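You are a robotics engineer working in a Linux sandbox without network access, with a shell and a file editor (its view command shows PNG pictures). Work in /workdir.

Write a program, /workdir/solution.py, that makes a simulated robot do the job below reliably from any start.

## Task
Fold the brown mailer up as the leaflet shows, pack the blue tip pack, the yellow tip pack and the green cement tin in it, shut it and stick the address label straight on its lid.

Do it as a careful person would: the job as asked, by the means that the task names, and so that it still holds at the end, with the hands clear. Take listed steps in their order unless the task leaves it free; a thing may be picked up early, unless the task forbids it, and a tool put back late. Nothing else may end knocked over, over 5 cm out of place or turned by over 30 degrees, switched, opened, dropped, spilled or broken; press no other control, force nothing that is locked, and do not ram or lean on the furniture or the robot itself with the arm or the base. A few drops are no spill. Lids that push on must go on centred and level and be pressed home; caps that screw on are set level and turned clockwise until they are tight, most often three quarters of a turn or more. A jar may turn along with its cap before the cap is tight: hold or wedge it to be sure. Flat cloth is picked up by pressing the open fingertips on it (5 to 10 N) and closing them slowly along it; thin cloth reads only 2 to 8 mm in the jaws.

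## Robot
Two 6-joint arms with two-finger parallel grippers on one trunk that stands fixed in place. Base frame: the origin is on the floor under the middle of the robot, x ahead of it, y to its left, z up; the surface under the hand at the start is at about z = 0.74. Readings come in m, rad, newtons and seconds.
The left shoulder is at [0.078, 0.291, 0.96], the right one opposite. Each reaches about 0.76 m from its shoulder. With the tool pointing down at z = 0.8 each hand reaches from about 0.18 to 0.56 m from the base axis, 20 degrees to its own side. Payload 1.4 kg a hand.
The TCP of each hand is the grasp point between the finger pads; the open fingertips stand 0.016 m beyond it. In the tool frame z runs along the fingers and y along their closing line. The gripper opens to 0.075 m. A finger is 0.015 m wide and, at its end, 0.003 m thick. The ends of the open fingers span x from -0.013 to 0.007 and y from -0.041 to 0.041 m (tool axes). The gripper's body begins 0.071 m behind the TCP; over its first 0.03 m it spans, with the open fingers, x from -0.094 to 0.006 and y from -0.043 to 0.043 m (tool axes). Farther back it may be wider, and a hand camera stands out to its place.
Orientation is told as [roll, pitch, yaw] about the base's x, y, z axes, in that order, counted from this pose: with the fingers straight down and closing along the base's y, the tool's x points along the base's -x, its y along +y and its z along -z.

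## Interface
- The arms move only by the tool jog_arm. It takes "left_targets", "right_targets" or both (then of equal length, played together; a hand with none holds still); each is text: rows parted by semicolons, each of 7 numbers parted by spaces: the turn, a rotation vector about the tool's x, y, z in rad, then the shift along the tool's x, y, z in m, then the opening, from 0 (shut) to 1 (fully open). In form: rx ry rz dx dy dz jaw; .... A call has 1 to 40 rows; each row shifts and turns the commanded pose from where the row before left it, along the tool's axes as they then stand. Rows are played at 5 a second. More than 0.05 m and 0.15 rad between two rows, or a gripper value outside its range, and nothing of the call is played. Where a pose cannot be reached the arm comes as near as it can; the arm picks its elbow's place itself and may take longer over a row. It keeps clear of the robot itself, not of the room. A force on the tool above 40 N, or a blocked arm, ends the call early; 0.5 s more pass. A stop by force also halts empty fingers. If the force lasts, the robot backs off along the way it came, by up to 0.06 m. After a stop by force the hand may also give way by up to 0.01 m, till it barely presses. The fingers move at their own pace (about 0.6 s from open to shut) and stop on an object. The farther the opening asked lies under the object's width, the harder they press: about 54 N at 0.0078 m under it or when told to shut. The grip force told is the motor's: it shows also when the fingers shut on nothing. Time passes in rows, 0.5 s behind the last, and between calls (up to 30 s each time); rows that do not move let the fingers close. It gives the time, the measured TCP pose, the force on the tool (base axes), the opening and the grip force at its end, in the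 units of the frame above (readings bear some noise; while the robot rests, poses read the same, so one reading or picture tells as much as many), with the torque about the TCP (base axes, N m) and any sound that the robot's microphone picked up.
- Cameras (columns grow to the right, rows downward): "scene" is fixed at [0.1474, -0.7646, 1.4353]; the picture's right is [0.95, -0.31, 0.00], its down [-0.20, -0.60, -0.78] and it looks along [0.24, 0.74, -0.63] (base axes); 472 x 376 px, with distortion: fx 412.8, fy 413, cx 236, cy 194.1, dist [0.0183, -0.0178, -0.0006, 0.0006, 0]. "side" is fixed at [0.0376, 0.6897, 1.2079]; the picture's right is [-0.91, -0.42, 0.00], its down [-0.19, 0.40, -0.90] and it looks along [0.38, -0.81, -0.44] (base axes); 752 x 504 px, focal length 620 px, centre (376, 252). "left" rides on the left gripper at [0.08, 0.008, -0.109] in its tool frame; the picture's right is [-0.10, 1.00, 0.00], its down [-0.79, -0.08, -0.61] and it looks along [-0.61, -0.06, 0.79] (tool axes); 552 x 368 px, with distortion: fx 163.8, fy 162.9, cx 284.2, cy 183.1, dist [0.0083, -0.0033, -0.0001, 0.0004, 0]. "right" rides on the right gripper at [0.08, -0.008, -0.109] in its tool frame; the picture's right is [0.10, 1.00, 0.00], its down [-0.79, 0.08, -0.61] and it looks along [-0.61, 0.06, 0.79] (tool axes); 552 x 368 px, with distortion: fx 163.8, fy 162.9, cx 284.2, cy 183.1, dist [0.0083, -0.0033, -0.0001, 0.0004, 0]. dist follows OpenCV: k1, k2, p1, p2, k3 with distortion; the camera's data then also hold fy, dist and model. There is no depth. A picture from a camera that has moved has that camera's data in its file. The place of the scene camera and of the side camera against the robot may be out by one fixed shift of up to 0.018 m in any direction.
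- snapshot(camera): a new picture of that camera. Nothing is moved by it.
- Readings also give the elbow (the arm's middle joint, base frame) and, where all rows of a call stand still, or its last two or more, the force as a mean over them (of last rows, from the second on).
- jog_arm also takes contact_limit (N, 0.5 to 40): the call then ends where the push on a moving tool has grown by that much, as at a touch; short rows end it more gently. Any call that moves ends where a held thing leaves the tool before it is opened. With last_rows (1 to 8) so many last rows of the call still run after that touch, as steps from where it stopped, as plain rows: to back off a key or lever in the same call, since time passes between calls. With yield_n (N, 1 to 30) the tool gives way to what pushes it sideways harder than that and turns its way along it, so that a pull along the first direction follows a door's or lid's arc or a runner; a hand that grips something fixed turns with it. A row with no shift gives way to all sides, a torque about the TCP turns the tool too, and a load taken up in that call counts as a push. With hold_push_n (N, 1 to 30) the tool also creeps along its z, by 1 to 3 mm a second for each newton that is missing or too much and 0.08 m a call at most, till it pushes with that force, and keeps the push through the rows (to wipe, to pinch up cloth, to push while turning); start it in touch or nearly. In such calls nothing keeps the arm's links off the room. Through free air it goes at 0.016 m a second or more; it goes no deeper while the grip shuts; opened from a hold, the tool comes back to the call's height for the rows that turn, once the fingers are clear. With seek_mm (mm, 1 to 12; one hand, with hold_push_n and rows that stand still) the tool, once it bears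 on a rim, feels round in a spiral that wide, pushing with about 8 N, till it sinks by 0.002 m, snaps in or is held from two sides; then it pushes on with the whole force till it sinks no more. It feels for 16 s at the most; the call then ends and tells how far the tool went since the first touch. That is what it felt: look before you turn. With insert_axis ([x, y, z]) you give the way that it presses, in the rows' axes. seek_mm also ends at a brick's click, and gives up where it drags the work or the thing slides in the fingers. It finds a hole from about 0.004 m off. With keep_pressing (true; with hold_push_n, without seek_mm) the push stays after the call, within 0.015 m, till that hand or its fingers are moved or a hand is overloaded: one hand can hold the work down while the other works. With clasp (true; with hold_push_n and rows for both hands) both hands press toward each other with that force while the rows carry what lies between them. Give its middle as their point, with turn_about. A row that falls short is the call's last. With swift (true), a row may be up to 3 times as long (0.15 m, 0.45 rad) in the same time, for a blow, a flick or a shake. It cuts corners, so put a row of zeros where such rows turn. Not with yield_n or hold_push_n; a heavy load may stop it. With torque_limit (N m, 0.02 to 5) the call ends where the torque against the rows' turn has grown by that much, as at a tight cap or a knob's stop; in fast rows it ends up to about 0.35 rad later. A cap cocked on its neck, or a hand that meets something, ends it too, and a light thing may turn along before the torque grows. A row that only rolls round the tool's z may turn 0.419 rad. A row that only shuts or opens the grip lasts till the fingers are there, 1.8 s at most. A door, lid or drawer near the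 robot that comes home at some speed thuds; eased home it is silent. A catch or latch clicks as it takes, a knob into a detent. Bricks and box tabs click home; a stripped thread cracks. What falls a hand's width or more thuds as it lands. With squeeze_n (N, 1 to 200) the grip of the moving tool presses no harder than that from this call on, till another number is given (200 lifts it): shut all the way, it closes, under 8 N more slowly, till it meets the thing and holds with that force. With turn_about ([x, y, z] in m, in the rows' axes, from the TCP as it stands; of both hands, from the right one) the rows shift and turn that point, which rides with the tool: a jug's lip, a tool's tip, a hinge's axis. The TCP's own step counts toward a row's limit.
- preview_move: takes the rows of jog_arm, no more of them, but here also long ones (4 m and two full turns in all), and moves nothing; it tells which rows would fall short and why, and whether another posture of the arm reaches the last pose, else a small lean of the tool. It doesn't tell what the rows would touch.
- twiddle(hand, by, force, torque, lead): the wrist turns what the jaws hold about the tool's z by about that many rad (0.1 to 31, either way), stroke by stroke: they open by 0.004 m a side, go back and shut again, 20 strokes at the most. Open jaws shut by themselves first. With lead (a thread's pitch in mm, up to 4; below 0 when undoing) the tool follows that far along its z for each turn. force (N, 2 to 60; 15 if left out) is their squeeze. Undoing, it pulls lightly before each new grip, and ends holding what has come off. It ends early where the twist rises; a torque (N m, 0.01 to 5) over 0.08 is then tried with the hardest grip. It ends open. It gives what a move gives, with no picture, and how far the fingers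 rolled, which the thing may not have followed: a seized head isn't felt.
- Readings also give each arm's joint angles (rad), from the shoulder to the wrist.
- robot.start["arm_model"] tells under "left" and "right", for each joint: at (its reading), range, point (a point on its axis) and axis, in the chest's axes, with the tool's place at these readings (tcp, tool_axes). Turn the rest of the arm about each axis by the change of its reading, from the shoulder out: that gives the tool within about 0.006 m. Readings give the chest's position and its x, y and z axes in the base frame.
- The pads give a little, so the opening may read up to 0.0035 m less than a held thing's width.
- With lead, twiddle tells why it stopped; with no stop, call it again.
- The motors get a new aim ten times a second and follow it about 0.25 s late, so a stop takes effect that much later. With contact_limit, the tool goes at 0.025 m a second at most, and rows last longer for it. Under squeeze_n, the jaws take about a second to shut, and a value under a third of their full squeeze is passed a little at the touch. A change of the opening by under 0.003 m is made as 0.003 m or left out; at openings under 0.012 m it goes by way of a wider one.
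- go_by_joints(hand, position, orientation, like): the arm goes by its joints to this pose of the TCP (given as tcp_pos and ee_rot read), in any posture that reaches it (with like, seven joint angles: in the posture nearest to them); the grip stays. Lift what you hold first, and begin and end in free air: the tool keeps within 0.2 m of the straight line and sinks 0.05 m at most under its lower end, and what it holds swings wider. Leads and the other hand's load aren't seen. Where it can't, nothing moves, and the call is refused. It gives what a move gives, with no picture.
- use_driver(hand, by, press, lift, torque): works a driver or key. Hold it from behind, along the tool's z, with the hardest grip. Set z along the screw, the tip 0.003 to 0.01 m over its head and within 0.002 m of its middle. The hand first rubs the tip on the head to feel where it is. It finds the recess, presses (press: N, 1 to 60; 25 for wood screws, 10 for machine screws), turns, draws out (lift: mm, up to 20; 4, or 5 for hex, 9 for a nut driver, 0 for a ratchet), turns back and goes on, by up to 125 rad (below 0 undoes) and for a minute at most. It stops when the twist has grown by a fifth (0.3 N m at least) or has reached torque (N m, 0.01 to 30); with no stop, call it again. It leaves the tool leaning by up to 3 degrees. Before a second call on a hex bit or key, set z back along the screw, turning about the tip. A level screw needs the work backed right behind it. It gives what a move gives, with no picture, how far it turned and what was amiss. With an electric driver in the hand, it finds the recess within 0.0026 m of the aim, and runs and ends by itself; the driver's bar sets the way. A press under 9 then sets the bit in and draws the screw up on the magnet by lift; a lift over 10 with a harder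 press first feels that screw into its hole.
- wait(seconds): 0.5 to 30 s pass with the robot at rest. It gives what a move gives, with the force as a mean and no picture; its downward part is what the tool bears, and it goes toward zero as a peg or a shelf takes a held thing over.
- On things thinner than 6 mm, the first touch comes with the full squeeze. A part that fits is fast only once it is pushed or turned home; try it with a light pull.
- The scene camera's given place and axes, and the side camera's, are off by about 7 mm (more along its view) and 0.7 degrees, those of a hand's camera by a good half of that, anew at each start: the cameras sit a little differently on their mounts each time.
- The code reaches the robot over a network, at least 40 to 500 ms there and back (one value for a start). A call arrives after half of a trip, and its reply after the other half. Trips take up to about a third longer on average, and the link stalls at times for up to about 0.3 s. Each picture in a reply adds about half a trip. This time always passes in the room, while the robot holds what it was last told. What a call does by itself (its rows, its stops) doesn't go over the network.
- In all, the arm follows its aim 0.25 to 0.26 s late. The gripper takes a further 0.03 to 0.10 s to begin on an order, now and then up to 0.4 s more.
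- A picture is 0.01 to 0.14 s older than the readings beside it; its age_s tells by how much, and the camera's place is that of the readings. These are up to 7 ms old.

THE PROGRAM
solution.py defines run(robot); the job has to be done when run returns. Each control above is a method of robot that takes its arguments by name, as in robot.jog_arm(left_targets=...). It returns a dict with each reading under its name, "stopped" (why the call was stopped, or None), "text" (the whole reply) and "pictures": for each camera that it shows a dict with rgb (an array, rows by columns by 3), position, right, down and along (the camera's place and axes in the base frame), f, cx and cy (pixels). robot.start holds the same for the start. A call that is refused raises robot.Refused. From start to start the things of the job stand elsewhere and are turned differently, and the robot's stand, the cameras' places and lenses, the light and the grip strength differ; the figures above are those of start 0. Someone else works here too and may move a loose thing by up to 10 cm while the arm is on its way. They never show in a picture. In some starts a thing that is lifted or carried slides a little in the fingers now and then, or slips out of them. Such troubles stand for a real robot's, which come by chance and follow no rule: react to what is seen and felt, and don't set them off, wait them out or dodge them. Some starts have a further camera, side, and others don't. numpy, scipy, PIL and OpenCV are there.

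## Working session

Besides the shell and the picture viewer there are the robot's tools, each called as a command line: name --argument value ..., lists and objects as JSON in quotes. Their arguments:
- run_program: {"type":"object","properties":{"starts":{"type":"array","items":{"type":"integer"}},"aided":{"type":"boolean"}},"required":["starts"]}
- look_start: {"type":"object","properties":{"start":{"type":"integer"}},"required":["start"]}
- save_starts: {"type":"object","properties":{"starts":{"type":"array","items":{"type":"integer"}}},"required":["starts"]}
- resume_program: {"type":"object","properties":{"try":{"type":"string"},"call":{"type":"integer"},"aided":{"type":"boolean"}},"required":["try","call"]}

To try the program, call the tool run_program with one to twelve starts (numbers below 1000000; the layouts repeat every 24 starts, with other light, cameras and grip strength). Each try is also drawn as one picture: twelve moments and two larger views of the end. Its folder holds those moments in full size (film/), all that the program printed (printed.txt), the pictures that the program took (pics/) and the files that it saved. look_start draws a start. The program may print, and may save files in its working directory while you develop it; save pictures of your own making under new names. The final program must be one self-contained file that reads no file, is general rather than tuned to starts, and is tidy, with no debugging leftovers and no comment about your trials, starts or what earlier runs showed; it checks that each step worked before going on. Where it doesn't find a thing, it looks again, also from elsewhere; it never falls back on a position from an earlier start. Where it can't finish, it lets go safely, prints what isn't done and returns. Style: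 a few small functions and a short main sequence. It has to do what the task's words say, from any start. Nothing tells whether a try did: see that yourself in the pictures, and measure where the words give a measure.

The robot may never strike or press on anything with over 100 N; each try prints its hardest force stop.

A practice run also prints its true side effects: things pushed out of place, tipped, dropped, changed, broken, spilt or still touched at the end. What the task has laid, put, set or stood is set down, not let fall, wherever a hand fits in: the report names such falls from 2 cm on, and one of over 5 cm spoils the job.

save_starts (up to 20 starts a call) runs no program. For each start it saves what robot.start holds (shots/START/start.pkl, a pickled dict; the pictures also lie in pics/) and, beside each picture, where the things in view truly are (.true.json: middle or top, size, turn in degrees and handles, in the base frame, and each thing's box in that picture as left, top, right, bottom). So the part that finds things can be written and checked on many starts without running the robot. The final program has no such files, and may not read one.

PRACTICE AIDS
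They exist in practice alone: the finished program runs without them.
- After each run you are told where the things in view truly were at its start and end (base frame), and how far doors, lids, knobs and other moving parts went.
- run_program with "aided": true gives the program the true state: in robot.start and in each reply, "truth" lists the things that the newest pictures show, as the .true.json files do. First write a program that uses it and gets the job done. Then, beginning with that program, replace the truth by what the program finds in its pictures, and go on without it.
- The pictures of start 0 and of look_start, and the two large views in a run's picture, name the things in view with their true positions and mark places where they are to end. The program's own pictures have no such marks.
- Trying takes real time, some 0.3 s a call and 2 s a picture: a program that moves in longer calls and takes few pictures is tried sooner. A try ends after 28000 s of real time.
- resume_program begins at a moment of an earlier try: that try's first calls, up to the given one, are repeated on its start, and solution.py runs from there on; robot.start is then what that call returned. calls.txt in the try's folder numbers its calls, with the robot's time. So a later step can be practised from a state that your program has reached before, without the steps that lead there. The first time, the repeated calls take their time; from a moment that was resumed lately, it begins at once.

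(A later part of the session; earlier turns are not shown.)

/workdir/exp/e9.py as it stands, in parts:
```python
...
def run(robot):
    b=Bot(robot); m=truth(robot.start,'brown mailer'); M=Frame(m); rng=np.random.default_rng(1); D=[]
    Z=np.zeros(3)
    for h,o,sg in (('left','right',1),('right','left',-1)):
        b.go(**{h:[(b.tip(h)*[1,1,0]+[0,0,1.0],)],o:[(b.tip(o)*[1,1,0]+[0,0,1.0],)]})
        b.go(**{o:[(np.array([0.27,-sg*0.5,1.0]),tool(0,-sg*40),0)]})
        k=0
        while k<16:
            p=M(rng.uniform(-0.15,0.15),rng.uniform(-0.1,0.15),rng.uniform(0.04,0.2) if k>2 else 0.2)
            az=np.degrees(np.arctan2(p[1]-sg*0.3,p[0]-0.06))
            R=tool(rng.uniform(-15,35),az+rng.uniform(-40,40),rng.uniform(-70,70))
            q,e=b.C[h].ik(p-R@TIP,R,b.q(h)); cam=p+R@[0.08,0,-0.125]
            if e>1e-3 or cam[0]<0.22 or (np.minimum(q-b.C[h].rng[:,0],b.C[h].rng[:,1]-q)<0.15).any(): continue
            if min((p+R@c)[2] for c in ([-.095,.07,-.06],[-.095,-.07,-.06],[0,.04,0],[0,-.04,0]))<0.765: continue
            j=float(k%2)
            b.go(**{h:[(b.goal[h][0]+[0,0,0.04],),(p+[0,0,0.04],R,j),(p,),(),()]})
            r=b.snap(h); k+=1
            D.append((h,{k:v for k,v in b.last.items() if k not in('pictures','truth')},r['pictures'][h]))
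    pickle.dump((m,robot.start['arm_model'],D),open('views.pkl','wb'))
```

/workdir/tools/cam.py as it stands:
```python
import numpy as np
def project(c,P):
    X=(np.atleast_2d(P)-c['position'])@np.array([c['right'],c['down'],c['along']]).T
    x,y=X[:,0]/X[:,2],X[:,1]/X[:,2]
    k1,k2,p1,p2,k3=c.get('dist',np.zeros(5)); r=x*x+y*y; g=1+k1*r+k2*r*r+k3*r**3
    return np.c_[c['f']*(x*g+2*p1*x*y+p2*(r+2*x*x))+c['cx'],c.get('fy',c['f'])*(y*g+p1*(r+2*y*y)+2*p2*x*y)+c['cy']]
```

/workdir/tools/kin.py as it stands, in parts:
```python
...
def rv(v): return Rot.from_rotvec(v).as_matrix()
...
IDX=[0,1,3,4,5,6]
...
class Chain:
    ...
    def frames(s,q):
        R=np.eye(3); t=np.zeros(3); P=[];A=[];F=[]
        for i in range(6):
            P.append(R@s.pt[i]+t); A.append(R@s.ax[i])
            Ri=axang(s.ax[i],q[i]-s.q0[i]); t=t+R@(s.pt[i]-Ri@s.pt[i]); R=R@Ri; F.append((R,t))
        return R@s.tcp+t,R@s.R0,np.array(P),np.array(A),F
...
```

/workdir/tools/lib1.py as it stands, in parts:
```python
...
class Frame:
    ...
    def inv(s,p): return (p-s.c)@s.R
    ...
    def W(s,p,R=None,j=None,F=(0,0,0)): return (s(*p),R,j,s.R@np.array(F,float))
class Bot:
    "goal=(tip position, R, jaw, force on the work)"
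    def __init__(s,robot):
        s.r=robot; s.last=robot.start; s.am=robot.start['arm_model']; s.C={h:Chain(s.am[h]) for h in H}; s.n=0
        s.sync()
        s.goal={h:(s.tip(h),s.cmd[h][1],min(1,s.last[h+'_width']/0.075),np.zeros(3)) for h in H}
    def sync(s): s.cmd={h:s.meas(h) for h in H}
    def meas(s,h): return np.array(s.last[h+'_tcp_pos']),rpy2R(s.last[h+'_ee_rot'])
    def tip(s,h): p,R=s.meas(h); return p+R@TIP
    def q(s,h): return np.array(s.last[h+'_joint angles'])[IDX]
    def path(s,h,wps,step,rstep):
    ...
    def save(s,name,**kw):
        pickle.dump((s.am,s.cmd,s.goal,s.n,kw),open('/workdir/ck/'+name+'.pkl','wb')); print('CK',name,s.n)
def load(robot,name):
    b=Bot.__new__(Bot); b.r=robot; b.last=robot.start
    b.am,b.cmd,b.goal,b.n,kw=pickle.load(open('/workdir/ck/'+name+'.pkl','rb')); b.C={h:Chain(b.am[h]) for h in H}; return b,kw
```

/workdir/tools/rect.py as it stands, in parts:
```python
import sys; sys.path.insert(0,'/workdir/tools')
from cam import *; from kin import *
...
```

View /workdir/v/a.png

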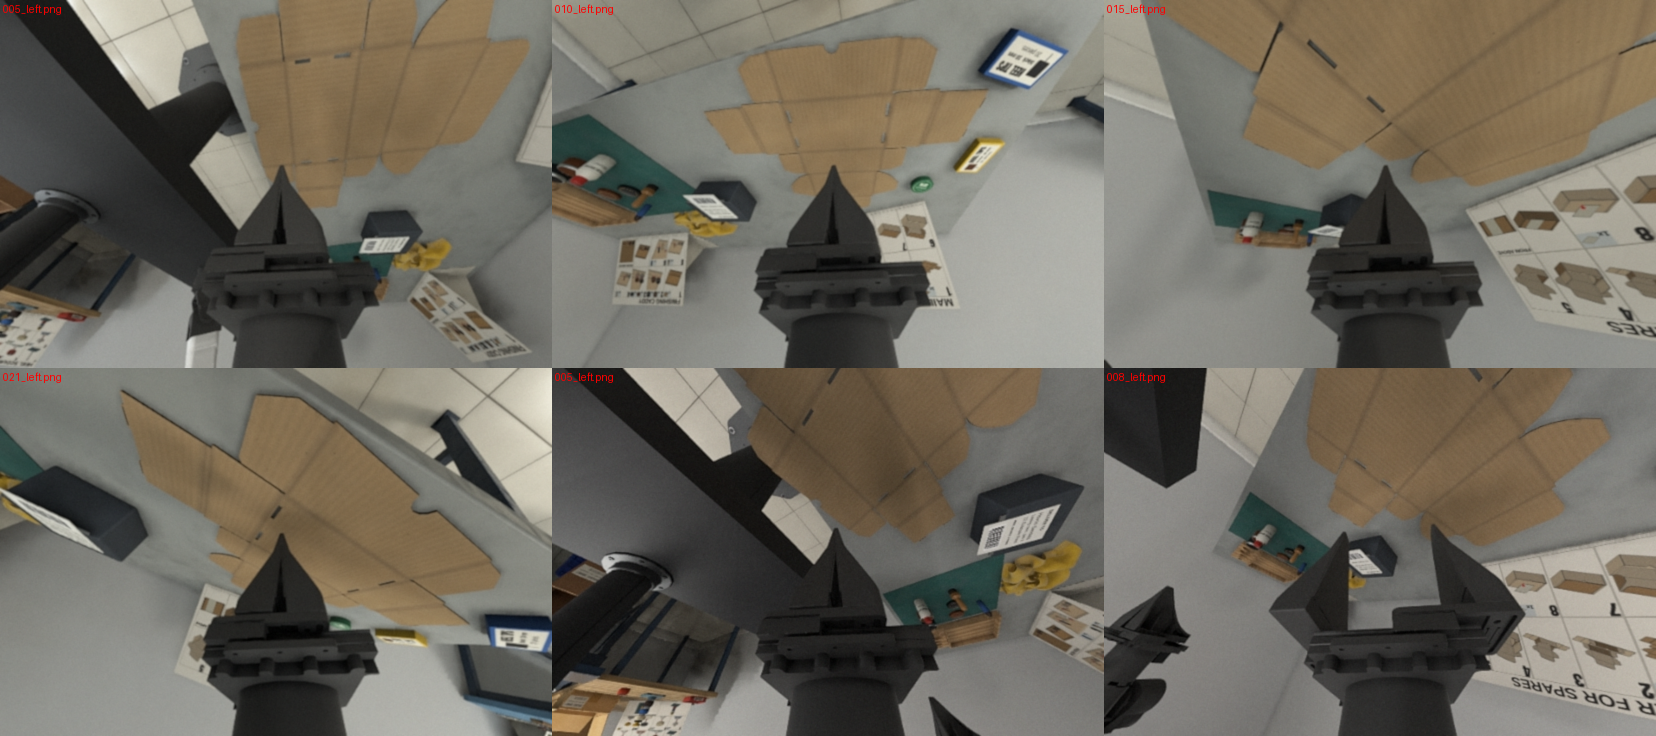

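```bash
cd /workdir; cat > tools/fit1.py <<'E'
import sys; sys.path.insert(0,'/workdir/tools')
from kin import *; from cam import project
import cv2,pickle
from scipy.ndimage import map_coordinates
HALF=[(0,-.116),(.006,-.1175),(.0105,-.122),(.012,-.128),(.095,-.128),(.126,-.122),(.149,-.108),(.149,-.058),(.149,-.0563),(.1712,-.0563),(.178,-.0563),(.178,-.051),(.249,-.051),(.249,-.041),(.253,-.041),(.253,-.018),(.249,-.018),
 (.249,.018),(.253,.018),(.253,.041),(.249,.041),(.249,.051),(.178,.051),(.178,.0563),(.149,.0563),(.149,.110),(.121,.126),(.095,.128),(.087,.130),(.105,.135),(.122,.144),(.138,.158),(.153,.178),(.153,.215),(.087,.235),(.085,.239),(.085,.29),(.081,.301),(.070,.305),(0,.305)]
def outline(H=HALF):
    H=np.array(H); return np.vstack([H,(H*[-1,1])[-2:0:-1]])
def samples(poly,step=0.004):
    P=[];Tn=[]
    for a,b in zip(poly,np.roll(poly,-1,0)):
        L=np.linalg.norm(b-a)
        if L<0.007: continue
        n=max(1,int((L-.004)/step)); t=(.002+(L-.004)*(np.arange(n)+.5)/n)/L
        P+=list(a+np.outer(t,b-a)); Tn+=[(b-a)/L]*n
    return np.array(P),np.array(Tn)
def signals(rgb):
    a=rgb.astype(np.float32); s=a.sum(2)+1
    ch=cv2.GaussianBlur((a[...,0]-a[...,2])/s,(0,0),.7)
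    return a[...,0]-a[...,2],ch,s/3
def cam_with(c,x):
    R=rv(x[3:]); d=dict(c); d['position']=c['position']+x[:3]
    for k in('right','down','along'): d[k]=R@c[k]
    return d
def measure(sig,px,nrm,rng):
    rb,ch,v=sig; t=np.arange(-rng-4,rng+4.01,.5)
    q=px[:,None]+nrm[:,None]*t[None,:,None]
    g=lambda im:map_coordinates(im,[q[...,1],q[...,0]],order=1,mode='constant',cval=np.nan)
    C,V,B=g(ch),g(v),g(rb)
    k=8; i=np.arange(k,len(t)-k)
    ins=(C[:,i-k]+C[:,i-k+2])/2; out=(C[:,i+k]+C[:,i+k-2])/2
    ok=(ins>.11)&(ins<.3)&(out<.08)&(V[:,i+k]>75)&(V[:,i-k]>60)
    mid=(B[:,i-k+2]+B[:,i+k-2])/2
    a,b=B[:,i]-mid,B[:,i+1]-mid
    ok&=(a>0)&(b<=0)
    pos=t[i]+.5*a/(a-b+1e-9)
    pos=np.where(ok,pos,1e3); j=np.abs(pos).argmin(1)
    return pos[np.arange(len(px)),j]
def fit_view(c,P,N,x0=None,rngs=(30,20,12,6,3,2,2),prior=(.01,.06)):
    sig=signals(c['rgb']); x=np.zeros(6) if x0 is None else x0.copy(); W=np.diag([1/prior[0]]*3+[1/prior[1]]*3)
    for rng in rngs:
        cc=cam_with(c,x); dep=(P-cc['position'])@cc['along']
        px=project(cc,P); n=project(cc,P+N*1e-4)-px; tg=project(cc,P+np.cross([0,0,1],N)*1e-4)-px
        m=np.c_[tg[:,1],-tg[:,0]]; m*=np.sign((m*n).sum(1))[:,None]; m/=np.linalg.norm(m,axis=1)[:,None]
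        d=measure(sig,px,m,rng); ok=(np.abs(d)<99)&(dep>.03)
        Pk,m,tgt=P[ok],m[ok],(px*m).sum(1)[ok]+d[ok]
        for _ in range(4):
            f=lambda y:(project(cam_with(c,y),Pk)*m).sum(1)-tgt
            r=f(x); J=np.array([(f(x+e*1e-5)-r)/1e-5 for e in np.eye(6)]).T
            s=max(.4,rng/5); w=1/(1+(r/s)**2)/s**2/4
            A=J.T@(J*w[:,None]); x=x-np.linalg.solve(A+W@W,J.T@(w*r)+W@W@x)
    return x,A,r,ok
def draw(c,polys,k=2):
    im=cv2.resize(c['rgb'][...,::-1],None,fx=k,fy=k,interpolation=cv2.INTER_CUBIC)
    for P in polys:
        Q=np.vstack([np.linspace(a,b,6) for a,b in zip(P,np.roll(P,-1,0))]); Q=Q[(Q-c['position'])@c['along']>.02]
        for p in (project(c,Q)+.5)*k-.5:
            if abs(p).max()<5000: cv2.circle(im,tuple(np.round(p).astype(int)),1,(255,0,0),-1)
    return im
def pose_of(start):
    import json,glob
    T={}
    for f in glob.glob(f'/workdir/shots/{start%24}/pics/*.true.json'):
        for t in json.load(open(f))['things']: T[t['name']]=t
    m=T['brown mailer']; c=np.array(m['centre'][:2]); ys=[]
    for a,b in (('left inner wall','right inner wall'),('left wall top','right wall top'),('left lid wing','right lid wing'),('left front ear','right front ear'),('left back ear','right back ear')):
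        a,b=T.get('brown mailer '+a),T.get('brown mailer '+b)
        if a and b:
            for k in('centre','pivot'): ys.append(np.subtract(b[k],a[k])[:2])
    y=np.sum([v*np.linalg.norm(v) for v in ys],0) if ys else None
    return c,(np.arctan2(y[1],y[0]) if ys else np.radians(m['yaw']))
if __name__=='__main__':
    out={}
    for s in (11,10,20):
        m,am,D=pickle.load(open(f'/workdir/runs/016_start{s}/views.pkl','rb')); c0,yaw=pose_of(s); print(s,c0,np.degrees(yaw),m['yaw'])
        R=rv([0,0,yaw]); to=lambda p:np.c_[p,0*p[:,0]]@R.T+[*c0,.743]
        p,t=samples(outline()); P=to(p); N=np.c_[t[:,1],-t[:,0],0*t[:,0]]@R.T
        res=[];ims=[]
        for h,r,c in D:
            x,A,e,ok=fit_view(c,P,N); res.append((x,A,e,ok))
            print(h[0],np.round(x[:3]*1e3,1),np.round(np.degrees(x[3:]),1),ok.sum(),(abs(e)<.7).sum(),round(np.median(abs(e)),2))
            ims.append(draw(cam_with(c,x),[to(outline())],1))
        out[s]=res
        cv2.imwrite(f'/workdir/v/f{s}.png',np.vstack([np.hstack(ims[i:i+4]) for i in range(0,16,4)]))
    pickle.dump(out,open('/workdir/ck/fits.pkl','wb'))
E
python3 tools/fit1.py 2>&1 | head -70
```

```text
11 [ 0.421 -0.001] -98.03175412461505 -98.0
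l [10.1 15.2 -2. ] [ 1.4  2.5 -0.1] 234 189 0.32
l [ 5.6 -1.5 -5.2] [3.1 2.7 0.6] 284 206 0.28
l [ 4.3 11.5  3.9] [1.7 2.8 0.2] 327 198 0.46
l [ 8.9  9.5 -1.7] [2.8 1.7 0.7] 169 136 0.23
l [ 0.3  8.4 -0.8] [2.6 2.  0.5] 192 137 0.37
l [8.3 7.3 3.1] [3.2 2.5 1.1] 249 147 0.52
l [ 6.5  8.8 -4.2] [ 2.5  2.7 -0.1] 283 204 0.28
l [4.5 7.6 1.2] [ 1.6  2.8 -0.1] 208 140 0.39
l [ 7.6 14.1  2.1] [1.3 2.9 0.4] 301 209 0.29
l [1.  9.9 0.6] [0.7 2.9 0.7] 211 167 0.26
l [ 5.1 14.1 -3.4] [0.6 2.7 0.8] 240 156 0.43
l [ 8.5 10.5  6.6] [1.3 3.2 0.6] 278 175 0.45
l [-3.4  8.1  4.6] [1.8 3.  0.5] 221 148 0.44
l [ 1.6 14.8 -0.8] [0.9 2.5 0.6] 267 173 0.43
l [11.1 14.4  0.8] [1.  2.7 0.7] 225 145 0.29
l [ 2.2  5.2 -1.6] [3.5 1.8 0.9] 225 129 0.63
r [ 4.  -3.2 -5.4] [-1.2  0.6 -1.6] 294 200 0.42
r [-3.4 -3.  -6.3] [-2.  -1.4 -1.1] 260 199 0.32
r [-5.5  2.  -3.4] [-1.6  0.1 -1.9] 264 165 0.39
r [ 6.9  0.4 -2.8] [-2.7  0.1 -1.4] 293 207 0.32
r [-8.4  0.6 -2.4] [-2.2 -1.  -2.2] 152 121 0.31
r [ 1.4 -2.2 -5.2] [-1.4  0.  -1. ] 205 132 0.43
r [ 2.1 -5.3 -6. ] [-1.   0.6 -0.8] 249 178 0.37
r [ 7.   7.1 -9.6] [-3.6 -0.4 -1.1] 288 192 0.37
r [ 2.4 -3.9 -7.9] [-1.4 -0.1 -1.3] 176 122 0.2
r [ 8.3  6.3 -7.4] [-3.4 -0.1 -0.7] 241 153 0.33
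r [ 7.4  8.7 -5.4] [-3.4  0.2 -2. ] 325 220 0.3
r [ 1.1 -1.  -2.3] [-2.  -0.8 -1.3] 192 137 0.2
r [-3.8 -0.6  0.1] [-2.6 -0.5 -1.4] 200 176 0.22
r [-4.5 -3.6 -1.8] [-1.8 -2.6 -0.3] 123 93 0.34
r [-3.2 -0.7  0. ] [-2.2 -0.6 -0.5] 177 135 0.28
r [ 0.8  4.7 -2.2] [-2.8  0.2 -1.7] 244 168 0.41
10 [ 0.342 -0.008] -79.41833185179784 -79.0
l [-3.7 -0.1  0.7] [ 2.1 -1.5 -1.3] 185 120 0.42
l [  8.8  -6.1 -11.4] [ 3.8 -0.8 -0.6] 281 182 0.38
l [-2.  -2.7 -2.6] [ 2.1 -1.2 -0.3] 265 157 0.6
l [-12.3  -0.1   2.6] [ 2.7 -1.7  0.4] 122 98 0.3
l [-3.1 -5.1 -3.3] [ 2.8 -1.3 -1.1] 218 170 0.34
l [ 5.6 -3.7 -2.1] [ 2.7 -0.5 -0.8] 256 134 0.66
l [ 0.3 -6.3  0. ] [ 3.1 -0.3 -1.5] 156 120 0.3
l [ -1.6 -13.2   0.9] [ 3.8 -0.5  0.3] 176 101 0.58
l [ 1.7 -1.4 -5.9] [ 1.7 -1.1 -1.8] 161 122 0.33
l [-3.6 -3.5 -0.3] [ 1.8 -0.3 -0.5] 199 170 0.34
l [ 0.6 -4.6  1.6] [ 2.8 -0.2  0. ] 203 149 0.33
l [ 3.3 -3.1 -3.9] [ 2.4 -1.3  0.4] 225 142 0.43
l [-3.3 -2.5 -5.6] [ 1.6 -1.4 -1.1] 287 205 0.35
l [ 1.1 -6.8  1.7] [ 2.3  0.2 -1. ] 146 112 0.29
l [-4.7 -0.  -1.5] [ 1.5 -0.6 -0.7] 269 210 0.37
l [ 6.2 -1.2 -2.9] [ 2.6 -0.7 -0.5] 262 130 0.71
r [-7.8 -7.1 -8.8] [ 2.5 -1.  -0.5] 292 213 0.38
r [-5.7 -2.6 -3.7] [ 1.6 -0.5 -0.3] 181 159 0.28
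r [-13.7  -1.1  -0.8] [ 1.3 -1.3  0.8] 188 130 0.44
r [-2.4  5.1 -2.5] [ 1.1 -0.9 -1.1] 185 131 0.28
r [-5.   1.1 -0.4] [ 0.6  0.4 -1.1] 215 111 0.68
r [-6.5  0.1 -3.7] [ 1.5 -0.3 -0.1] 197 176 0.2
r [-6.6 -9.8 -8.4] [ 2.7 -0.8 -0.6] 113 83 0.38
r [-2.9 -5.2 -2.9] [ 2.2 -1.  -0.3] 216 155 0.36
r [-1.7 -8.2 -5.8] [ 2.3  0.1 -0. ] 177 133 0.27
r [ 0.1  4.3 -5.2] [0.6 0.3 0.8] 160 102 0.43
r [-8.2 -0.6 -3.6] [ 1.5 -1.  -1.8] 153 92 0.47
r [-7.1 -2.  -6.6] [ 1.8 -0.5 -0.5] 156 143 0.19
r [-7.5  9.6 -2.6] [-0.1 -0.2 -1.5] 188 148 0.29
r [-4.1 -1.1  0.8] [ 1.7 -0.4  0.3] 255 171 0.4
r [-7.3 -0.6 -4.6] [ 1.5 -0.1 -1.3] 231 142 0.39
r [-6.8  6.3  3.8] [-0.4  0.6 -0.2] 150 109 0.26
20 [ 0.356 -0.052] -72.34498131608012 -72.0
l [-3.  -6.   3.9] [ 1.4 -1.1 -0.9] 185 110 0.52
l [0.2 1.2 0.2] [ 0.6 -0.7 -0.1] 245 167 0.37
l [-5.5 -1.2  7.3] [ 1.2 -0.6 -0.2] 216 151 0.35
```

```bash
cd /workdir; cat > tools/avg.py <<'E'
from fit1 import *
F=pickle.load(open('/workdir/ck/fits.pkl','rb')); S=4000
u,v=np.meshgrid(np.arange(0,.27,1/S),np.arange(.32,-.14,-1/S)); acc=np.zeros((*u.shape,3)); W=np.zeros(u.shape)
for s in F:
    m,am,D=pickle.load(open(f'/workdir/runs/016_start{s}/views.pkl','rb')); c0,yaw=pose_of(s); R=rv([0,0,yaw])
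    for (h,r,c),(x,A,e,ok) in zip(D,F[s]):
        cc=cam_with(c,x)
        g=cv2.erode((cv2.morphologyEx((c['rgb'].mean(2)<70).astype('u1'),cv2.MORPH_OPEN,np.ones((4,4),'u1'))==0).astype('f4'),np.ones((7,7)))
        for sg in(1,-1):
            P=np.c_[sg*u.ravel(),v.ravel(),0*u.ravel()]@R.T+[*c0,.743]; d=P-cc['position']; dep=d@cc['along']
            px=project(cc,P).reshape(*u.shape,2).astype('f4')
            w=((dep>.03)*(-d[:,2]/np.maximum(dep,.03)**3)**2.5).reshape(u.shape)*cv2.remap(g,px[...,0],px[...,1],1)
            acc+=cv2.remap(c['rgb'],px[...,0],px[...,1],cv2.INTER_CUBIC)*w[...,None]; W+=w
im=(acc/W[...,None])[...,::-1]; np.save('/workdir/ck/avg.npy',im); im=np.clip((im-50)*1.7,0,255).astype('u1').copy()
for p in HALF: cv2.circle(im,(int(p[0]*S),int((.32-p[1])*S)),2,(255,0,0),-1)
for k in range(0,28,1):
    cv2.line(im,(k*40,0),(k*40,8),(0,0,255))
cv2.imwrite('/workdir/v/a.png',np.hstack([im[:920],im[920:]]))
E
cd tools; python3 avg.py
```

```text
/workdir/tools/avg.py:11: RuntimeWarning: overflow encountered in cast
  px=project(cc,P).reshape(*u.shape,2).astype('f4')
```

View /workdir/v/a.png

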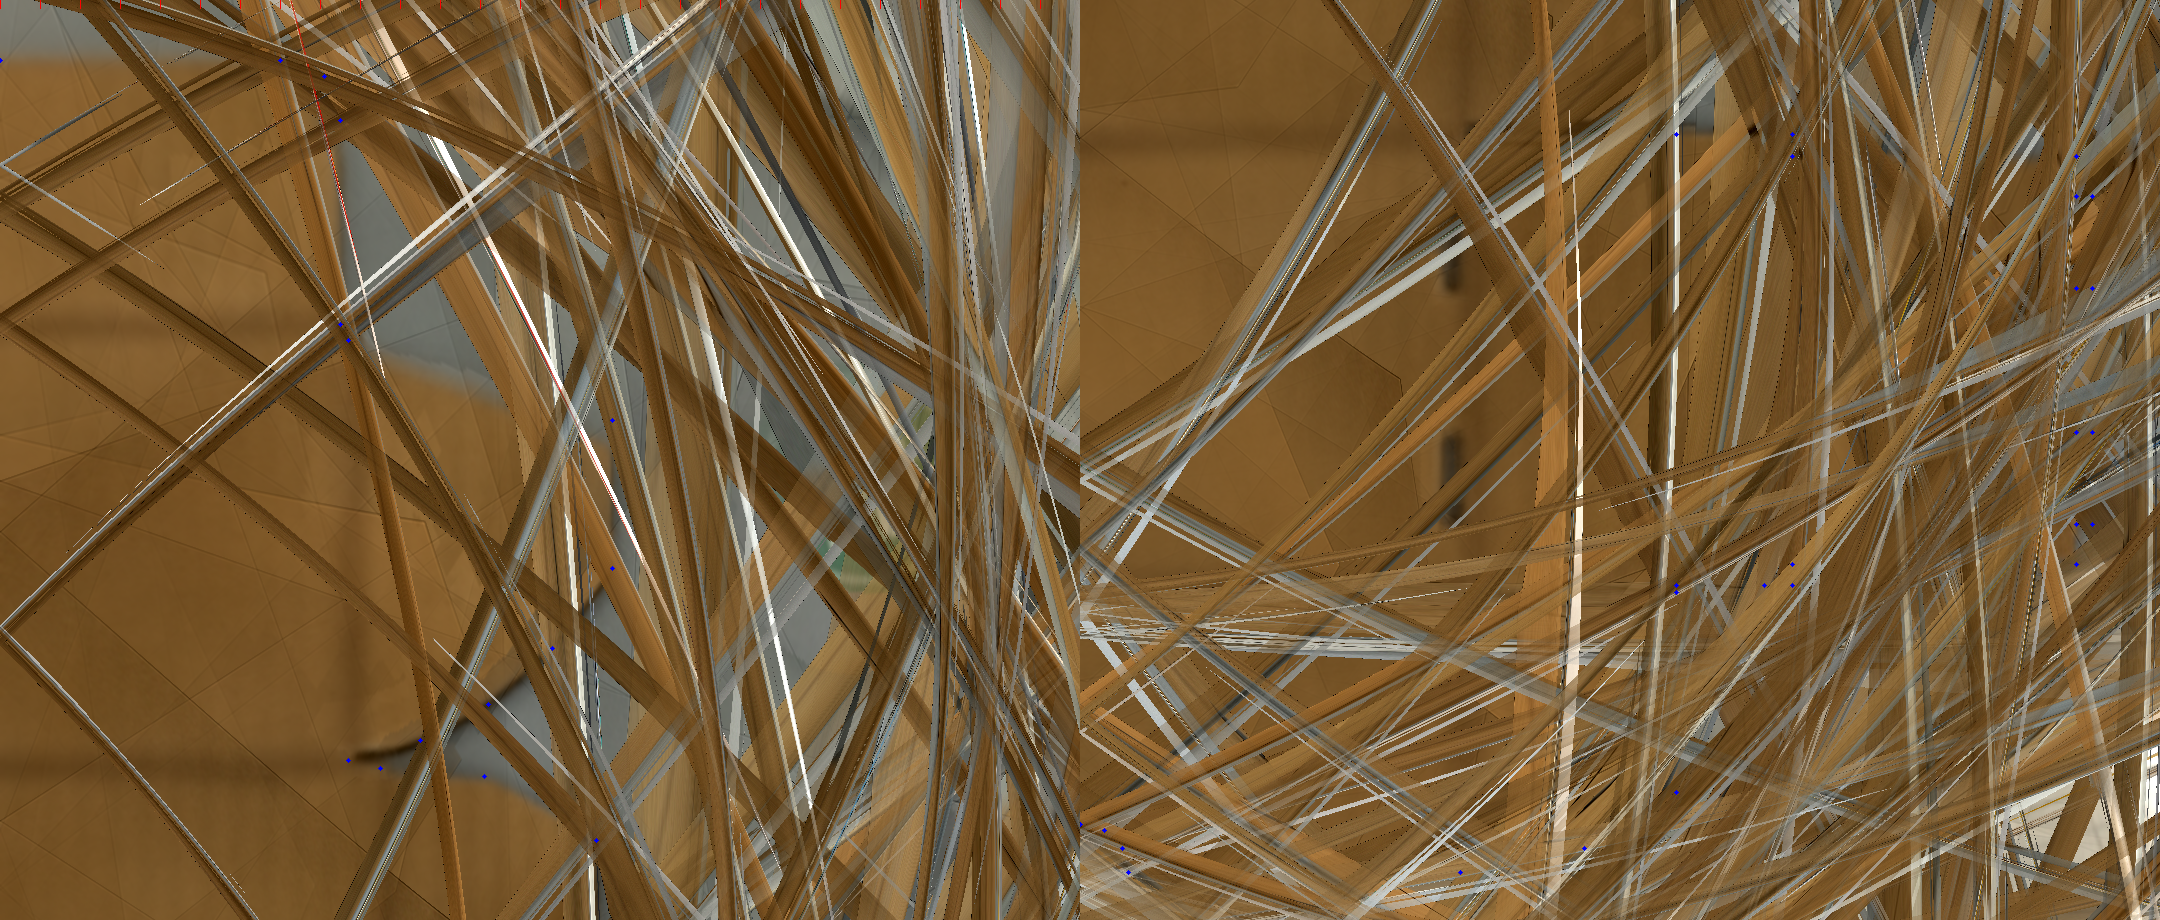

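```bash
cd /workdir/tools; sed -i 's/r=x\*x+y\*y;/r=np.minimum(x*x+y*y,5);/' cam.py; sed -i 's/x,y=X\[:,0\]\/X\[:,2\],X\[:,1\]\/X\[:,2\]/z=np.maximum(X[:,2],1e-3); x,y=X[:,0]\/z,X[:,1]\/z/' cam.py; python3 fit1.py >/dev/null; sed -i 's#np.hstack(\[im\[:920\],im\[920:\]\])#cv2.resize(np.hstack([im[:920,:700],im[920:]]),None,fx=.8,fy=.8,interpolation=cv2.INTER_AREA)#' avg.py; python3 avg.py
```

```text
(no output)
```

View /workdir/v/a.png

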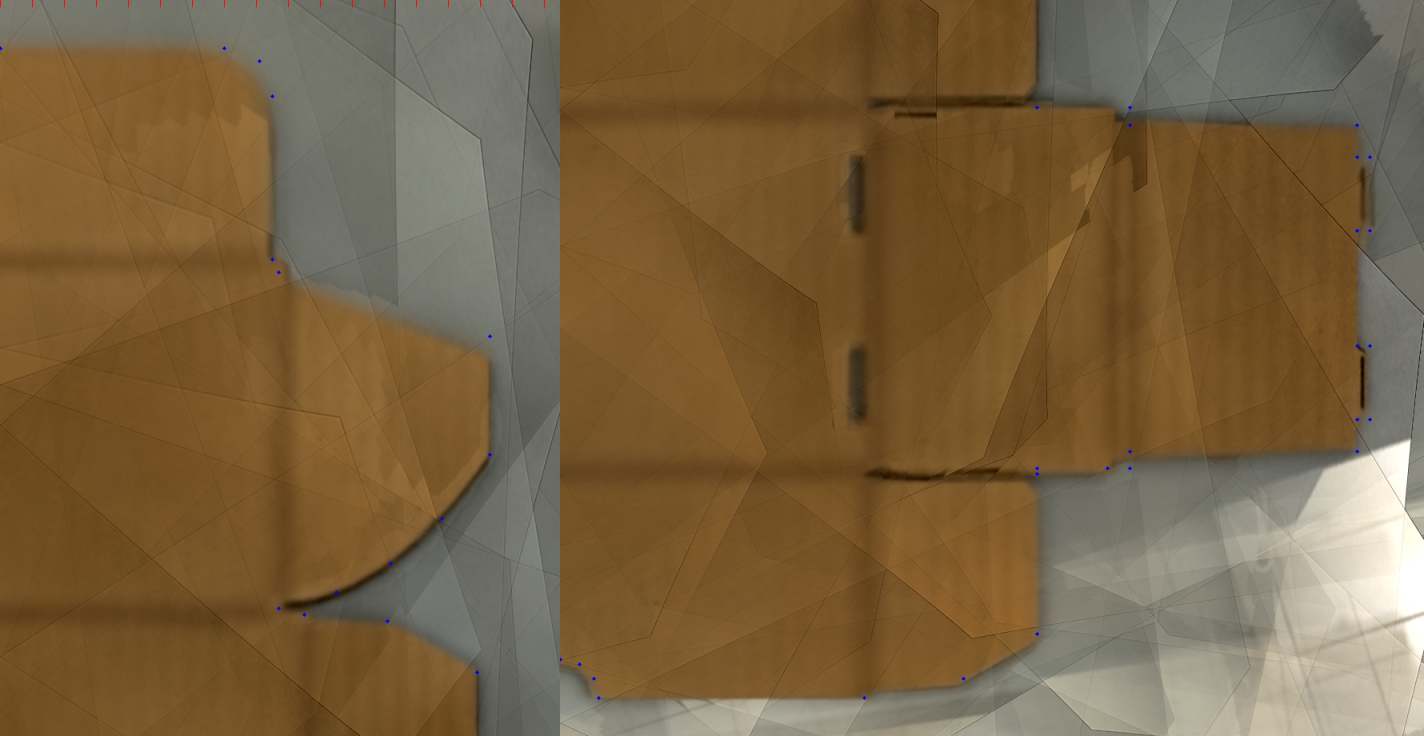

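```bash
cd /workdir/tools; python3 - <<'E'
s=open('fit1.py').read()
a=s.index('HALF=['); b=s.index('def outline')
s=s[:a]+'''HALF=[(0,-.117),(.006,-.1185),(.0105,-.123),(.012,-.128),(.095,-.128),(.1245,-.124),(.149,-.110),(.149,-.062),(.149,-.0575),(.1735,-.0575),(.1745,-.053),(.249,-.0508),(.249,-.041),(.253,-.038),(.253,-.021),(.249,-.018),
 (.249,.018),(.253,.021),(.253,.038),(.249,.041),(.249,.0508),(.1745,.053),(.1735,.0575),(.149,.0575),(.149,.062),(.149,.1105),(.1245,.1245),(.100,.1275),(.095,.130),(.100,.1335),(.105,.135),(.122,.1445),(.138,.1585),(.153,.178),(.153,.2085),(.0905,.231),(.0895,.238),(.0847,.239),(.0847,.289),(.080,.299),(.069,.3053),(0,.3053)]
'''+s[b:]
open('fit1.py','w').write(s)
E
python3 fit1.py | awk 'NR<8'; cat > errm.py <<'E'
from fit1 import *
np.set_printoptions(precision=2,suppress=True,linewidth=200)
F=pickle.load(open('/workdir/ck/fits.pkl','rb'))
def data():
  for s in F:
    m,am,D=pickle.load(open(f'/workdir/runs/016_start{s}/views.pkl','rb'))
    for hh in('left','right'):
        C=Chain(am[hh]); rows=[]
        for (h,r,c),(x,A,e,ok) in zip(D,F[s]):
            if h!=hh: continue
            q=np.array(r[h+'_joint angles'])[IDX]; p,R,P,Ax,Fr=C.frames(q); pc=c['position']
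            rows.append(dict(q=q,p=p,R=R,P=P,Ax=Ax,pc=pc,x=x,A=A,J=np.vstack([np.cross(Ax,pc-P).T,Ax.T]),r=r,h=h,c=c))
        yield s,hh,rows
def sk(v): return np.array([[0,-v[2],v[1]],[v[2],0,-v[0]],[-v[1],v[0],0]])
def grav(d):
    P,A=d['P'],d['Ax']; ms=[(1.2,(P[1]+P[2])/2,1),(1.0,(P[2]+P[3])/2,2),(.45,P[4],3),(.4,P[5],4),(.8,d['p']+d['R']@[-.03,0,-.09],5)]
    return np.array([sum(np.cross(c-P[i],[0,0,-9.81*m])@A[i] for m,c,k in ms if k>=i) for i in range(6)])
def blocks(d):
    Z=np.zeros((3,3)); J=d['J']; q=d['q']
    return dict(off=(J,.03),cam=(np.block([[d['R'],Z],[Z,d['R']]]),[.003]*3+[.006]*3),
      base=(np.block([[np.eye(3),-sk(d['pc']-d['P'][0])],[Z,np.eye(3)]]),[.003]*3+[.01]*3),
      grav=(J*grav(d),.01),lin=(J*(q-[0,.7,1.6,1,1.57,0]),.02),sq=(J*(q-[0,.7,1.6,1,1.57,0])**2,.02),sg=(J*np.tanh(grav(d)/.1),.01))
def fit(rows,names,show=False):
    B=[np.hstack([blocks(d)[n][0] for n in names]) for d in rows]; sg=np.concatenate([np.ones(6)*blocks(rows[0])[n][1] for n in names])
    Ws=[np.linalg.inv(np.linalg.inv(d['A'])+np.diag([.0005]*3+[.002]*3)**2) for d in rows]
    def sol(I): return np.linalg.solve(sum(B[i].T@Ws[i]@B[i] for i in I)+np.diag(sg**-2.),sum(B[i].T@Ws[i]@rows[i]['x'] for i in I))
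    n=len(rows); th=sol(range(n)); E=[]
    for i,d in enumerate(rows):
        e=d['x']-B[i]@sol([j for j in range(n) if j!=i]); E.append(np.r_[(e[:3]+np.cross(e[3:],d['p']-d['pc']))*1e3,np.degrees(e[3:])])
    return th,np.array(E)
if __name__=='__main__':
  DD=list(data())
  for names in (['off'],['off','cam'],['off','cam','base'],['off','cam','grav'],['off','cam','lin'],['off','cam','sg'],['off','cam','base','grav','lin'],['off','cam','base','grav','lin','sq','sg']):
    E=np.vstack([fit(r,names)[1] for s,h,r in DD]); print(names,1.48*np.median(abs(E),0))
  for s,h,r in DD:
    th,E=fit(r,['off','cam','grav']); print(s,h,np.degrees(th[:6]),th[6:9]*1e3,np.degrees(th[9:12]),np.degrees(th[12:]))
    print('   tip err',np.array([(d['x'][:3]+np.cross(d['x'][3:],d['p']-d['pc']))*1e3 for d in r]).mean(0),np.array([(d['x'][:3]+np.cross(d['x'][3:],d['p']-d['pc']))*1e3 for d in r]).std(0))
E
python3 errm.py
```

```text
11 [ 0.421 -0.001] -98.03175412461505 -98.0
l [ 9.1 13.6 -1.1] [1.7 2.4 0.5] 249 190 0.22
l [ 5.2  1.8 -5. ] [2.4 2.7 0.6] 286 240 0.23
l [5.3 8.7 5.1] [2.  3.2 0.2] 326 233 0.39
l [10.6  7.7  1.2] [3.5 2.  0.6] 168 165 0.13
l [ 5.   9.2 -0.5] [ 2.5  2.7 -0.1] 184 181 0.13
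l [6.2 6.8 2.5] [3.2 2.3 1.1] 248 186 0.23
['off'] [2.78 3.   1.69 0.58 0.38 0.32]
['off', 'cam'] [1.78 3.06 1.47 0.63 0.28 0.3 ]
['off', 'cam', 'base'] [1.69 2.93 1.32 0.46 0.22 0.31]
['off', 'cam', 'grav'] [1.61 3.02 1.44 0.6  0.23 0.31]
['off', 'cam', 'lin'] [1.8  3.09 1.54 0.59 0.27 0.37]
['off', 'cam', 'sg'] [1.9  2.9  1.67 0.59 0.26 0.33]
['off', 'cam', 'base', 'grav', 'lin'] [1.88 3.11 1.38 0.41 0.24 0.34]
['off', 'cam', 'base', 'grav', 'lin', 'sq', 'sg'] [1.85 3.47 1.48 0.45 0.27 0.32]
11 left [-1.42  1.14 -1.68  3.85 -0.76 -0.83] [0.71 2.25 3.67] [ 0.1   0.34 -0.02] [ 0.    0.   -0.13  0.69 -0.57  0.69]
   tip err [ 2.55 13.08 -4.5 ] [2.6  2.48 2.6 ]
11 right [-0.03  0.62 -0.61  0.29  1.93  1.  ] [-2.47  2.08 -1.09] [ 0.33  0.28 -0.04] [ 0.    0.01  0.09  0.33  0.34 -0.03]
   tip err [ 2.93 -4.3  -5.03] [2.72 2.49 1.85]
10 left [ 0.33  0.96 -1.84  1.    2.07 -0.68] [-3.68 -5.58  1.09] [ 0.05 -0.24  0.18] [ 0.   -0.02  0.23  0.14  0.36 -0.14]
   tip err [ 1.89 -0.88 -3.17] [4.55 2.27 1.97]
10 right [-0.25 -2.93  2.17 -1.   -1.36  0.52] [3.91 3.1  5.65] [ 0.55 -0.12 -0.08] [ 0.    0.15 -0.2   1.01  1.54  0.06]
   tip err [-4.62  0.94 -1.52] [2.34 2.74 1.87]
20 left [ 0.43 -1.51  0.79 -0.19  1.15 -0.26] [-3.03  1.9   1.99] [ 0.43 -0.09 -0.03] [ 0.    0.06  0.04  0.08  0.92 -0.26]
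   tip err [ 0.08 -0.56  1.55] [2.7  2.52 1.31]
20 right [ 0.72 -2.39  1.96 -2.24  0.94  0.72] [-1.85 -3.67  4.68] [ 0.14 -0.55  0.19] [ 0.    0.13 -0.08  0.77  0.91 -0.4 ]
   tip err [ 2.77  3.97 -2.17] [2.44 5.97 3.28]
```

```bash
cd /workdir/tools; cat > errm2.py <<'E'
import errm
from errm import *
DD=list(data()); old=errm.blocks
for s,h,rows in DD:
    prev=None
    for d in rows:
        d['dir']=np.zeros(6) if prev is None else np.tanh((d['q']-prev)/.02); prev=d['q']
        d['dn']=np.tanh(np.linalg.solve(np.vstack([np.cross(d['Ax'],d['p']-d['P']).T,d['Ax'].T]),[0,0,-.04,0,0,0])/.02)
        d['dir2']=np.where(abs(d['dn'])>.7,d['dn'],d['dir'])
        L=np.block([[np.eye(3),-sk(d['p']-d['pc'])]]); d['sd']=np.sqrt(np.diag(L@np.linalg.inv(d['A'])@L.T))*1e3
def blocks(d):
    b=old(d); b['bl']=(d['J']*d['dir2'],.01); b['bl1']=(d['J']*d['dir2'],[.01]+[1e-5]*5)
    b['w']=(np.block([[np.eye(3),-sk(d['pc']-[.4,0,.74])],[np.zeros((3,3)),np.eye(3)]]),[.0005,.0005,1e-5,1e-5,1e-5,.003]); return b
errm.blocks=blocks
sd=np.array([d['sd'] for s,h,r in DD for d in r]); print(np.median(sd,0)); good=sd.max(1)<1.5; print(good.sum())
for names in (['off','cam'],['off','cam','bl1'],['off','cam','bl'],['off','cam','bl','base'],['off','cam','bl','base','grav'],['off','cam','bl','base','grav','sg','lin']):
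    E=np.vstack([fit(r,names)[1] for s,h,r in DD]); print(names,1.48*np.median(abs(E),0),1.48*np.median(abs(E[good]),0))
for s,h,r in DD:
    th,E=fit(r,['off','cam','bl','base']); print(s,h,np.degrees(th[:6]),'bl',np.degrees(th[12:18]),th[18:21]*1e3,np.degrees(th[21:]))
E
python3 errm2.py
```

```text
[0.46 0.61 0.39]
90
['off', 'cam'] [1.78 3.06 1.47 0.63 0.28 0.3 ] [1.72 3.01 1.37 0.61 0.25 0.3 ]
['off', 'cam', 'bl1'] [1.81 3.39 1.53 0.63 0.29 0.29] [1.76 3.25 1.47 0.59 0.25 0.27]
['off', 'cam', 'bl'] [1.9  3.01 1.62 0.64 0.26 0.3 ] [1.82 2.95 1.52 0.62 0.23 0.28]
['off', 'cam', 'bl', 'base'] [1.38 3.24 1.38 0.54 0.21 0.29] [1.32 3.19 1.32 0.52 0.21 0.29]
['off', 'cam', 'bl', 'base', 'grav'] [1.32 3.45 1.24 0.47 0.22 0.28] [1.18 3.4  1.16 0.46 0.22 0.28]
['off', 'cam', 'bl', 'base', 'grav', 'sg', 'lin'] [1.48 3.04 1.44 0.42 0.27 0.35] [1.4  2.99 1.42 0.44 0.26 0.33]
11 left [-0.52  1.66 -0.7   2.94 -1.16  0.07] bl [-0.15 -0.04 -0.17 -0.33 -0.08 -0.01] [10.06  3.29  0.12] [-0.2  -0.92  0.06]
11 right [0.49 0.85 0.75 0.19 1.38 1.59] bl [-0.05 -0.03  0.23 -0.02  0.05 -0.01] [ 7.   -2.03 -4.16] [ 0.07 -1.07  0.05]
10 left [ 0.35  1.26  0.32  0.77  1.72 -0.58] bl [-0.02  0.    0.07 -0.09 -0.1  -0.01] [ 4.08 -2.25 -1.9 ] [-0.47 -1.1  -0.04]
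10 right [-0.18  0.57 -0.52 -0.46 -1.72  0.63] bl [-0.21 -0.14 -0.05  0.05 -0.09 -0.01] [-4.03 -5.26 -6.42] [ 0.1  -0.75 -0.02]
20 left [ 0.36  0.17  0.4   0.17  0.81 -0.24] bl [-0.07  0.02  0.04 -0.02 -0.15  0.05] [-0.34  0.49 -1.89] [-0.23 -0.71 -0.04]
20 right [ 0.21  1.61 -0.62 -1.72  0.66  0.4 ] bl [-0.02  0.   -0.1   0.19  0.02 -0.03] [-8.12 -0.9  -3.64] [-0.04 -0.91  0.02]
```

```bash
cd /workdir/tools; cat > errm3.py <<'E'
from errm import *
DD=list(data())
for s,h,rows in DD[:2]+DD[5:]:
    th,E=fit(rows,['off','cam']); print(s,h)
    for d in rows:
        x=d['x']-blocks(d)['cam'][0]@th[6:12]; dq=np.linalg.solve(d['J'],x)
        print('q',d['q'],'dq',np.degrees(dq),'g',grav(d)[1:])
E
python3 errm3.py
```

```text
11 left
q [ 0.83  0.56  1.2   1.3   1.54 -0.92] dq [-2.14  0.5  -0.71  2.96 -1.01 -1.62] g [10.04  5.57  0.26 -0.07  0.  ]
q [0.8  0.76 0.88 1.37 1.66 1.74] dq [-0.67  4.28 -7.34  6.74  0.11 -0.05] g [11.48  5.68  0.43  0.04 -0.02]
q [0.78 0.44 1.39 1.06 1.68 0.64] dq [-1.33  1.96 -3.46  4.84 -0.83 -0.91] g [ 9.45  5.9   0.58 -0.01 -0.01]
q [ 1.01  1.04  0.65  1.33  1.49 -0.26] dq [-1.33  4.54 -7.96  7.17 -0.04 -0.76] g [12.85  5.58  0.3   0.03 -0.  ]
q [0.81 1.   0.93 0.73 1.58 0.04] dq [-0.85  2.26 -3.99  5.06 -0.64 -0.76] g [13.33  6.23  0.95 -0.   -0.  ]
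q [ 0.99  0.66  1.19  1.01  1.72 -0.28] dq [-1.04  2.11 -3.32  4.86 -0.2   0.04] g [11.09  5.93  0.61 -0.14  0.02]
q [0.92 0.61 1.78 0.3  1.8  1.37] dq [-1.5   1.32 -2.5   4.54 -0.93 -1.21] g [10.25  5.4   0.97 -0.05 -0.04]
q [0.66 0.62 1.78 0.45 1.65 1.06] dq [-1.9   0.85 -1.59  3.44 -0.91 -1.59] g [10.    5.13  0.69  0.04 -0.02]
q [ 0.77  0.37  1.74  0.71  1.88 -0.1 ] dq [-2.08  0.4  -0.51  2.2  -1.51 -1.58] g [ 8.79  5.75  0.67 -0.22  0.03]
q [ 0.43  0.87  1.3   0.56  1.37 -0.74] dq [-1.23  1.18 -2.49  4.21 -1.27 -0.47] g [12.29  5.86  0.87  0.07  0.02]
q [ 0.59  1.11  0.76  1.22  1.51 -1.2 ] dq [-1.51  1.65 -3.27  4.41 -0.89 -0.74] g [13.1   5.56  0.25 -0.06  0.  ]
q [0.68 0.57 1.4  1.1  1.59 0.63] dq [-1.45  1.91 -3.61  4.76 -0.52 -0.72] g [10.05  5.48  0.23  0.05 -0.  ]
q [ 0.53  1.06  0.62  1.04  1.47 -0.11] dq [-0.79  3.36 -6.86  7.01 -0.55 -0.18] g [13.46  6.11  0.83  0.06 -0.01]
q [ 0.62  0.78  0.98  1.04  1.5  -0.3 ] dq [-1.82  0.94 -1.45  3.34 -1.57 -1.07] g [11.93  6.03  0.72  0.02  0.  ]
q [ 0.77  0.7   1.48  0.97  1.57 -0.64] dq [-2.01  0.93 -1.59  3.24 -0.65 -1.34] g [10.47  5.03  0.07 -0.06 -0.  ]
q [0.92 0.84 0.76 1.16 1.48 0.13] dq [-0.93  2.47 -3.83  4.88  0.02 -0.28] g [12.25  5.99  0.78  0.08 -0.01]
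11 right
q [0.4  0.06 1.88 0.81 1.57 0.7 ] dq [-0.66  0.61  1.08 -0.85  1.27  0.53] g [ 6.57  6.1   0.82  0.07 -0.03]
q [ 0.67  0.33  1.52  1.28  1.57 -0.1 ] dq [-0.68 -0.29  2.26 -1.4   1.81  0.49] g [ 8.12  5.38  0.07 -0.01 -0.  ]
q [0.39 0.39 1.47 0.85 1.48 0.12] dq [-0.07  0.35  1.07 -0.46  1.48  1.06] g [ 9.36  6.19  0.87  0.07 -0.01]
q [0.64 0.41 1.78 0.89 1.57 0.84] dq [-0.6   0.81  0.34 -0.13  2.02  0.53] g [ 8.51  5.18  0.22  0.08 -0.01]
q [ 0.79  0.88  1.08  0.74  1.54 -0.96] dq [ 0.19  1.61 -0.87  0.5   2.01  1.18] g [12.66  6.17  0.91 -0.06  0.04]
q [0.47 0.49 1.83 0.41 1.7  1.31] dq [-0.04  1.05 -0.23  0.11  1.36  0.54] g [ 9.52  5.57  0.91  0.01 -0.04]
q [0.29 0.44 1.52 0.98 1.53 0.89] dq [-0.34  0.59  0.56 -0.2   1.18  0.46] g [ 9.35  5.75  0.49  0.11 -0.02]
q [0.69 0.65 1.24 1.28 1.57 1.51] dq [ 0.67  1.9  -1.31  0.75  2.94  1.98] g [10.51  5.44  0.13  0.11  0.  ]
q [0.5  0.32 1.72 0.65 1.92 1.57] dq [-0.32  0.6   0.68 -0.49  1.45  0.7 ] g [ 8.84  6.18  1.   -0.14 -0.05]
q [0.56 0.81 1.24 1.32 1.48 1.12] dq [ 0.48  1.79 -1.57  0.59  2.61  2.02] g [10.96  4.89 -0.29  0.16  0.02]
q [0.92 0.79 0.91 1.07 1.64 1.07] dq [ 0.35  3.   -3.1   2.15  2.84  1.45] g [12.06  6.11  0.82  0.04 -0.03]
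q [0.77 0.65 1.62 0.75 1.65 0.25] dq [-0.53  0.57  0.45 -0.2   1.63  0.49] g [10.16  5.08  0.31 -0.03  0.  ]
q [ 0.79  0.19  1.84  0.75  1.35 -0.97] dq [ 0.05  1.41 -0.29  0.47  1.96  0.61] g [7.57 5.98 0.79 0.07 0.02]
q [ 0.84  0.88  1.33  1.1   1.67 -0.87] dq [-0.5   0.36  1.   -0.88  2.1   0.34] g [11.15  4.66 -0.23 -0.15 -0.01]
q [ 0.7   0.86  1.01  1.16  1.58 -1.16] dq [ 0.57  1.84 -1.58  1.16  2.39  1.4 ] g [12.04  5.66  0.35 -0.1   0.01]
q [0.7  0.95 0.62 1.29 1.51 0.87] dq [ 0.31  3.03 -4.13  2.83  2.4   1.37] g [12.63  5.8   0.64  0.12 -0.03]
20 right
q [ 0.86  0.72  0.94  1.37  1.5  -0.1 ] dq [ 1.64  0.47  0.67 -2.2   1.98  2.13] g [11.07  5.54  0.28  0.04 -0.01]
q [ 0.76 -0.31  2.24  0.79  1.43 -1.33] dq [ 3.48 -0.21  0.97 -2.63  2.89  2.55] g [ 3.64  6.21  0.93 -0.    0.04]
q [ 0.44  0.2   1.77  0.62  1.74 -0.36] dq [ 0.29 -0.44  0.99 -1.86  0.54  0.27] g [ 8.01  6.31  1.06 -0.14  0.03]
q [0.62 0.71 0.99 1.33 1.5  0.54] dq [ 0.02 -1.4   3.61 -3.82  0.4  -0.06] g [11.08  5.58  0.29  0.1  -0.01]
q [0.44 0.98 1.1  1.26 1.51 1.16] dq [ 0.68 -1.04  3.8  -4.99  1.02  0.6 ] g [11.87  4.86 -0.26  0.14  0.02]
q [0.23 0.37 1.94 1.03 1.63 0.84] dq [-0.44 -0.    1.76 -3.73  0.18 -0.32] g [ 7.44  4.41 -0.27  0.04  0.02]
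q [ 0.81  0.49  1.87  0.39  1.75 -0.59] dq [ 0.98  0.26  1.18 -2.74  1.72  1.18] g [ 9.28  5.33  0.8  -0.18  0.04]
q [ 0.75  0.5   1.83  0.66  1.61 -0.1 ] dq [ 0.92  0.18  1.19 -2.83  1.18  0.92] g [ 9.02  5.02  0.38 -0.04  0.01]
q [ 0.98  0.41  1.57  1.36  1.63 -1.04] dq [ 1.69  0.44  0.72 -2.32  1.12  1.35] g [ 8.32  4.97 -0.27 -0.14 -0.02]
q [ 0.39  0.73  1.43  0.85  1.59 -0.22] dq [ 0.51 -0.43  2.   -3.01  0.82  0.4 ] g [10.95  5.32  0.32 -0.04  0.01]
q [0.7  1.01 0.9  1.18 1.58 0.1 ] dq [ 0.97  0.11  1.41 -2.56  1.6   1.3 ] g [12.59  5.47  0.17  0.    0.  ]
q [ 0.89  0.91  0.89  0.9   1.71 -0.82] dq [ 1.63 -0.24  2.64 -3.67  2.4   1.27] g [12.86  6.23  0.91 -0.16  0.04]
q [ 0.44  1.11  0.71  1.16  1.61 -0.1 ] dq [ 0.3  -2.    5.25 -4.72  0.48  0.12] g [13.23  5.7   0.38 -0.04  0.01]
q [ 1.12  0.24  2.01  0.6   1.66 -0.89] dq [ 2.43  1.37  0.31 -2.63  2.41  2.03] g [ 7.48  5.46  0.65 -0.14  0.03]
q [0.73 0.39 1.56 1.05 1.62 0.77] dq [ 1.16  0.43  0.69 -2.4   1.15  1.  ] g [ 8.82  5.64  0.37  0.04 -0.01]
q [0.76 0.87 1.03 1.19 1.55 0.13] dq [ 1.19  0.13  1.29 -2.58  1.71  1.6 ] g [11.9   5.44  0.15  0.03 -0.  ]
```

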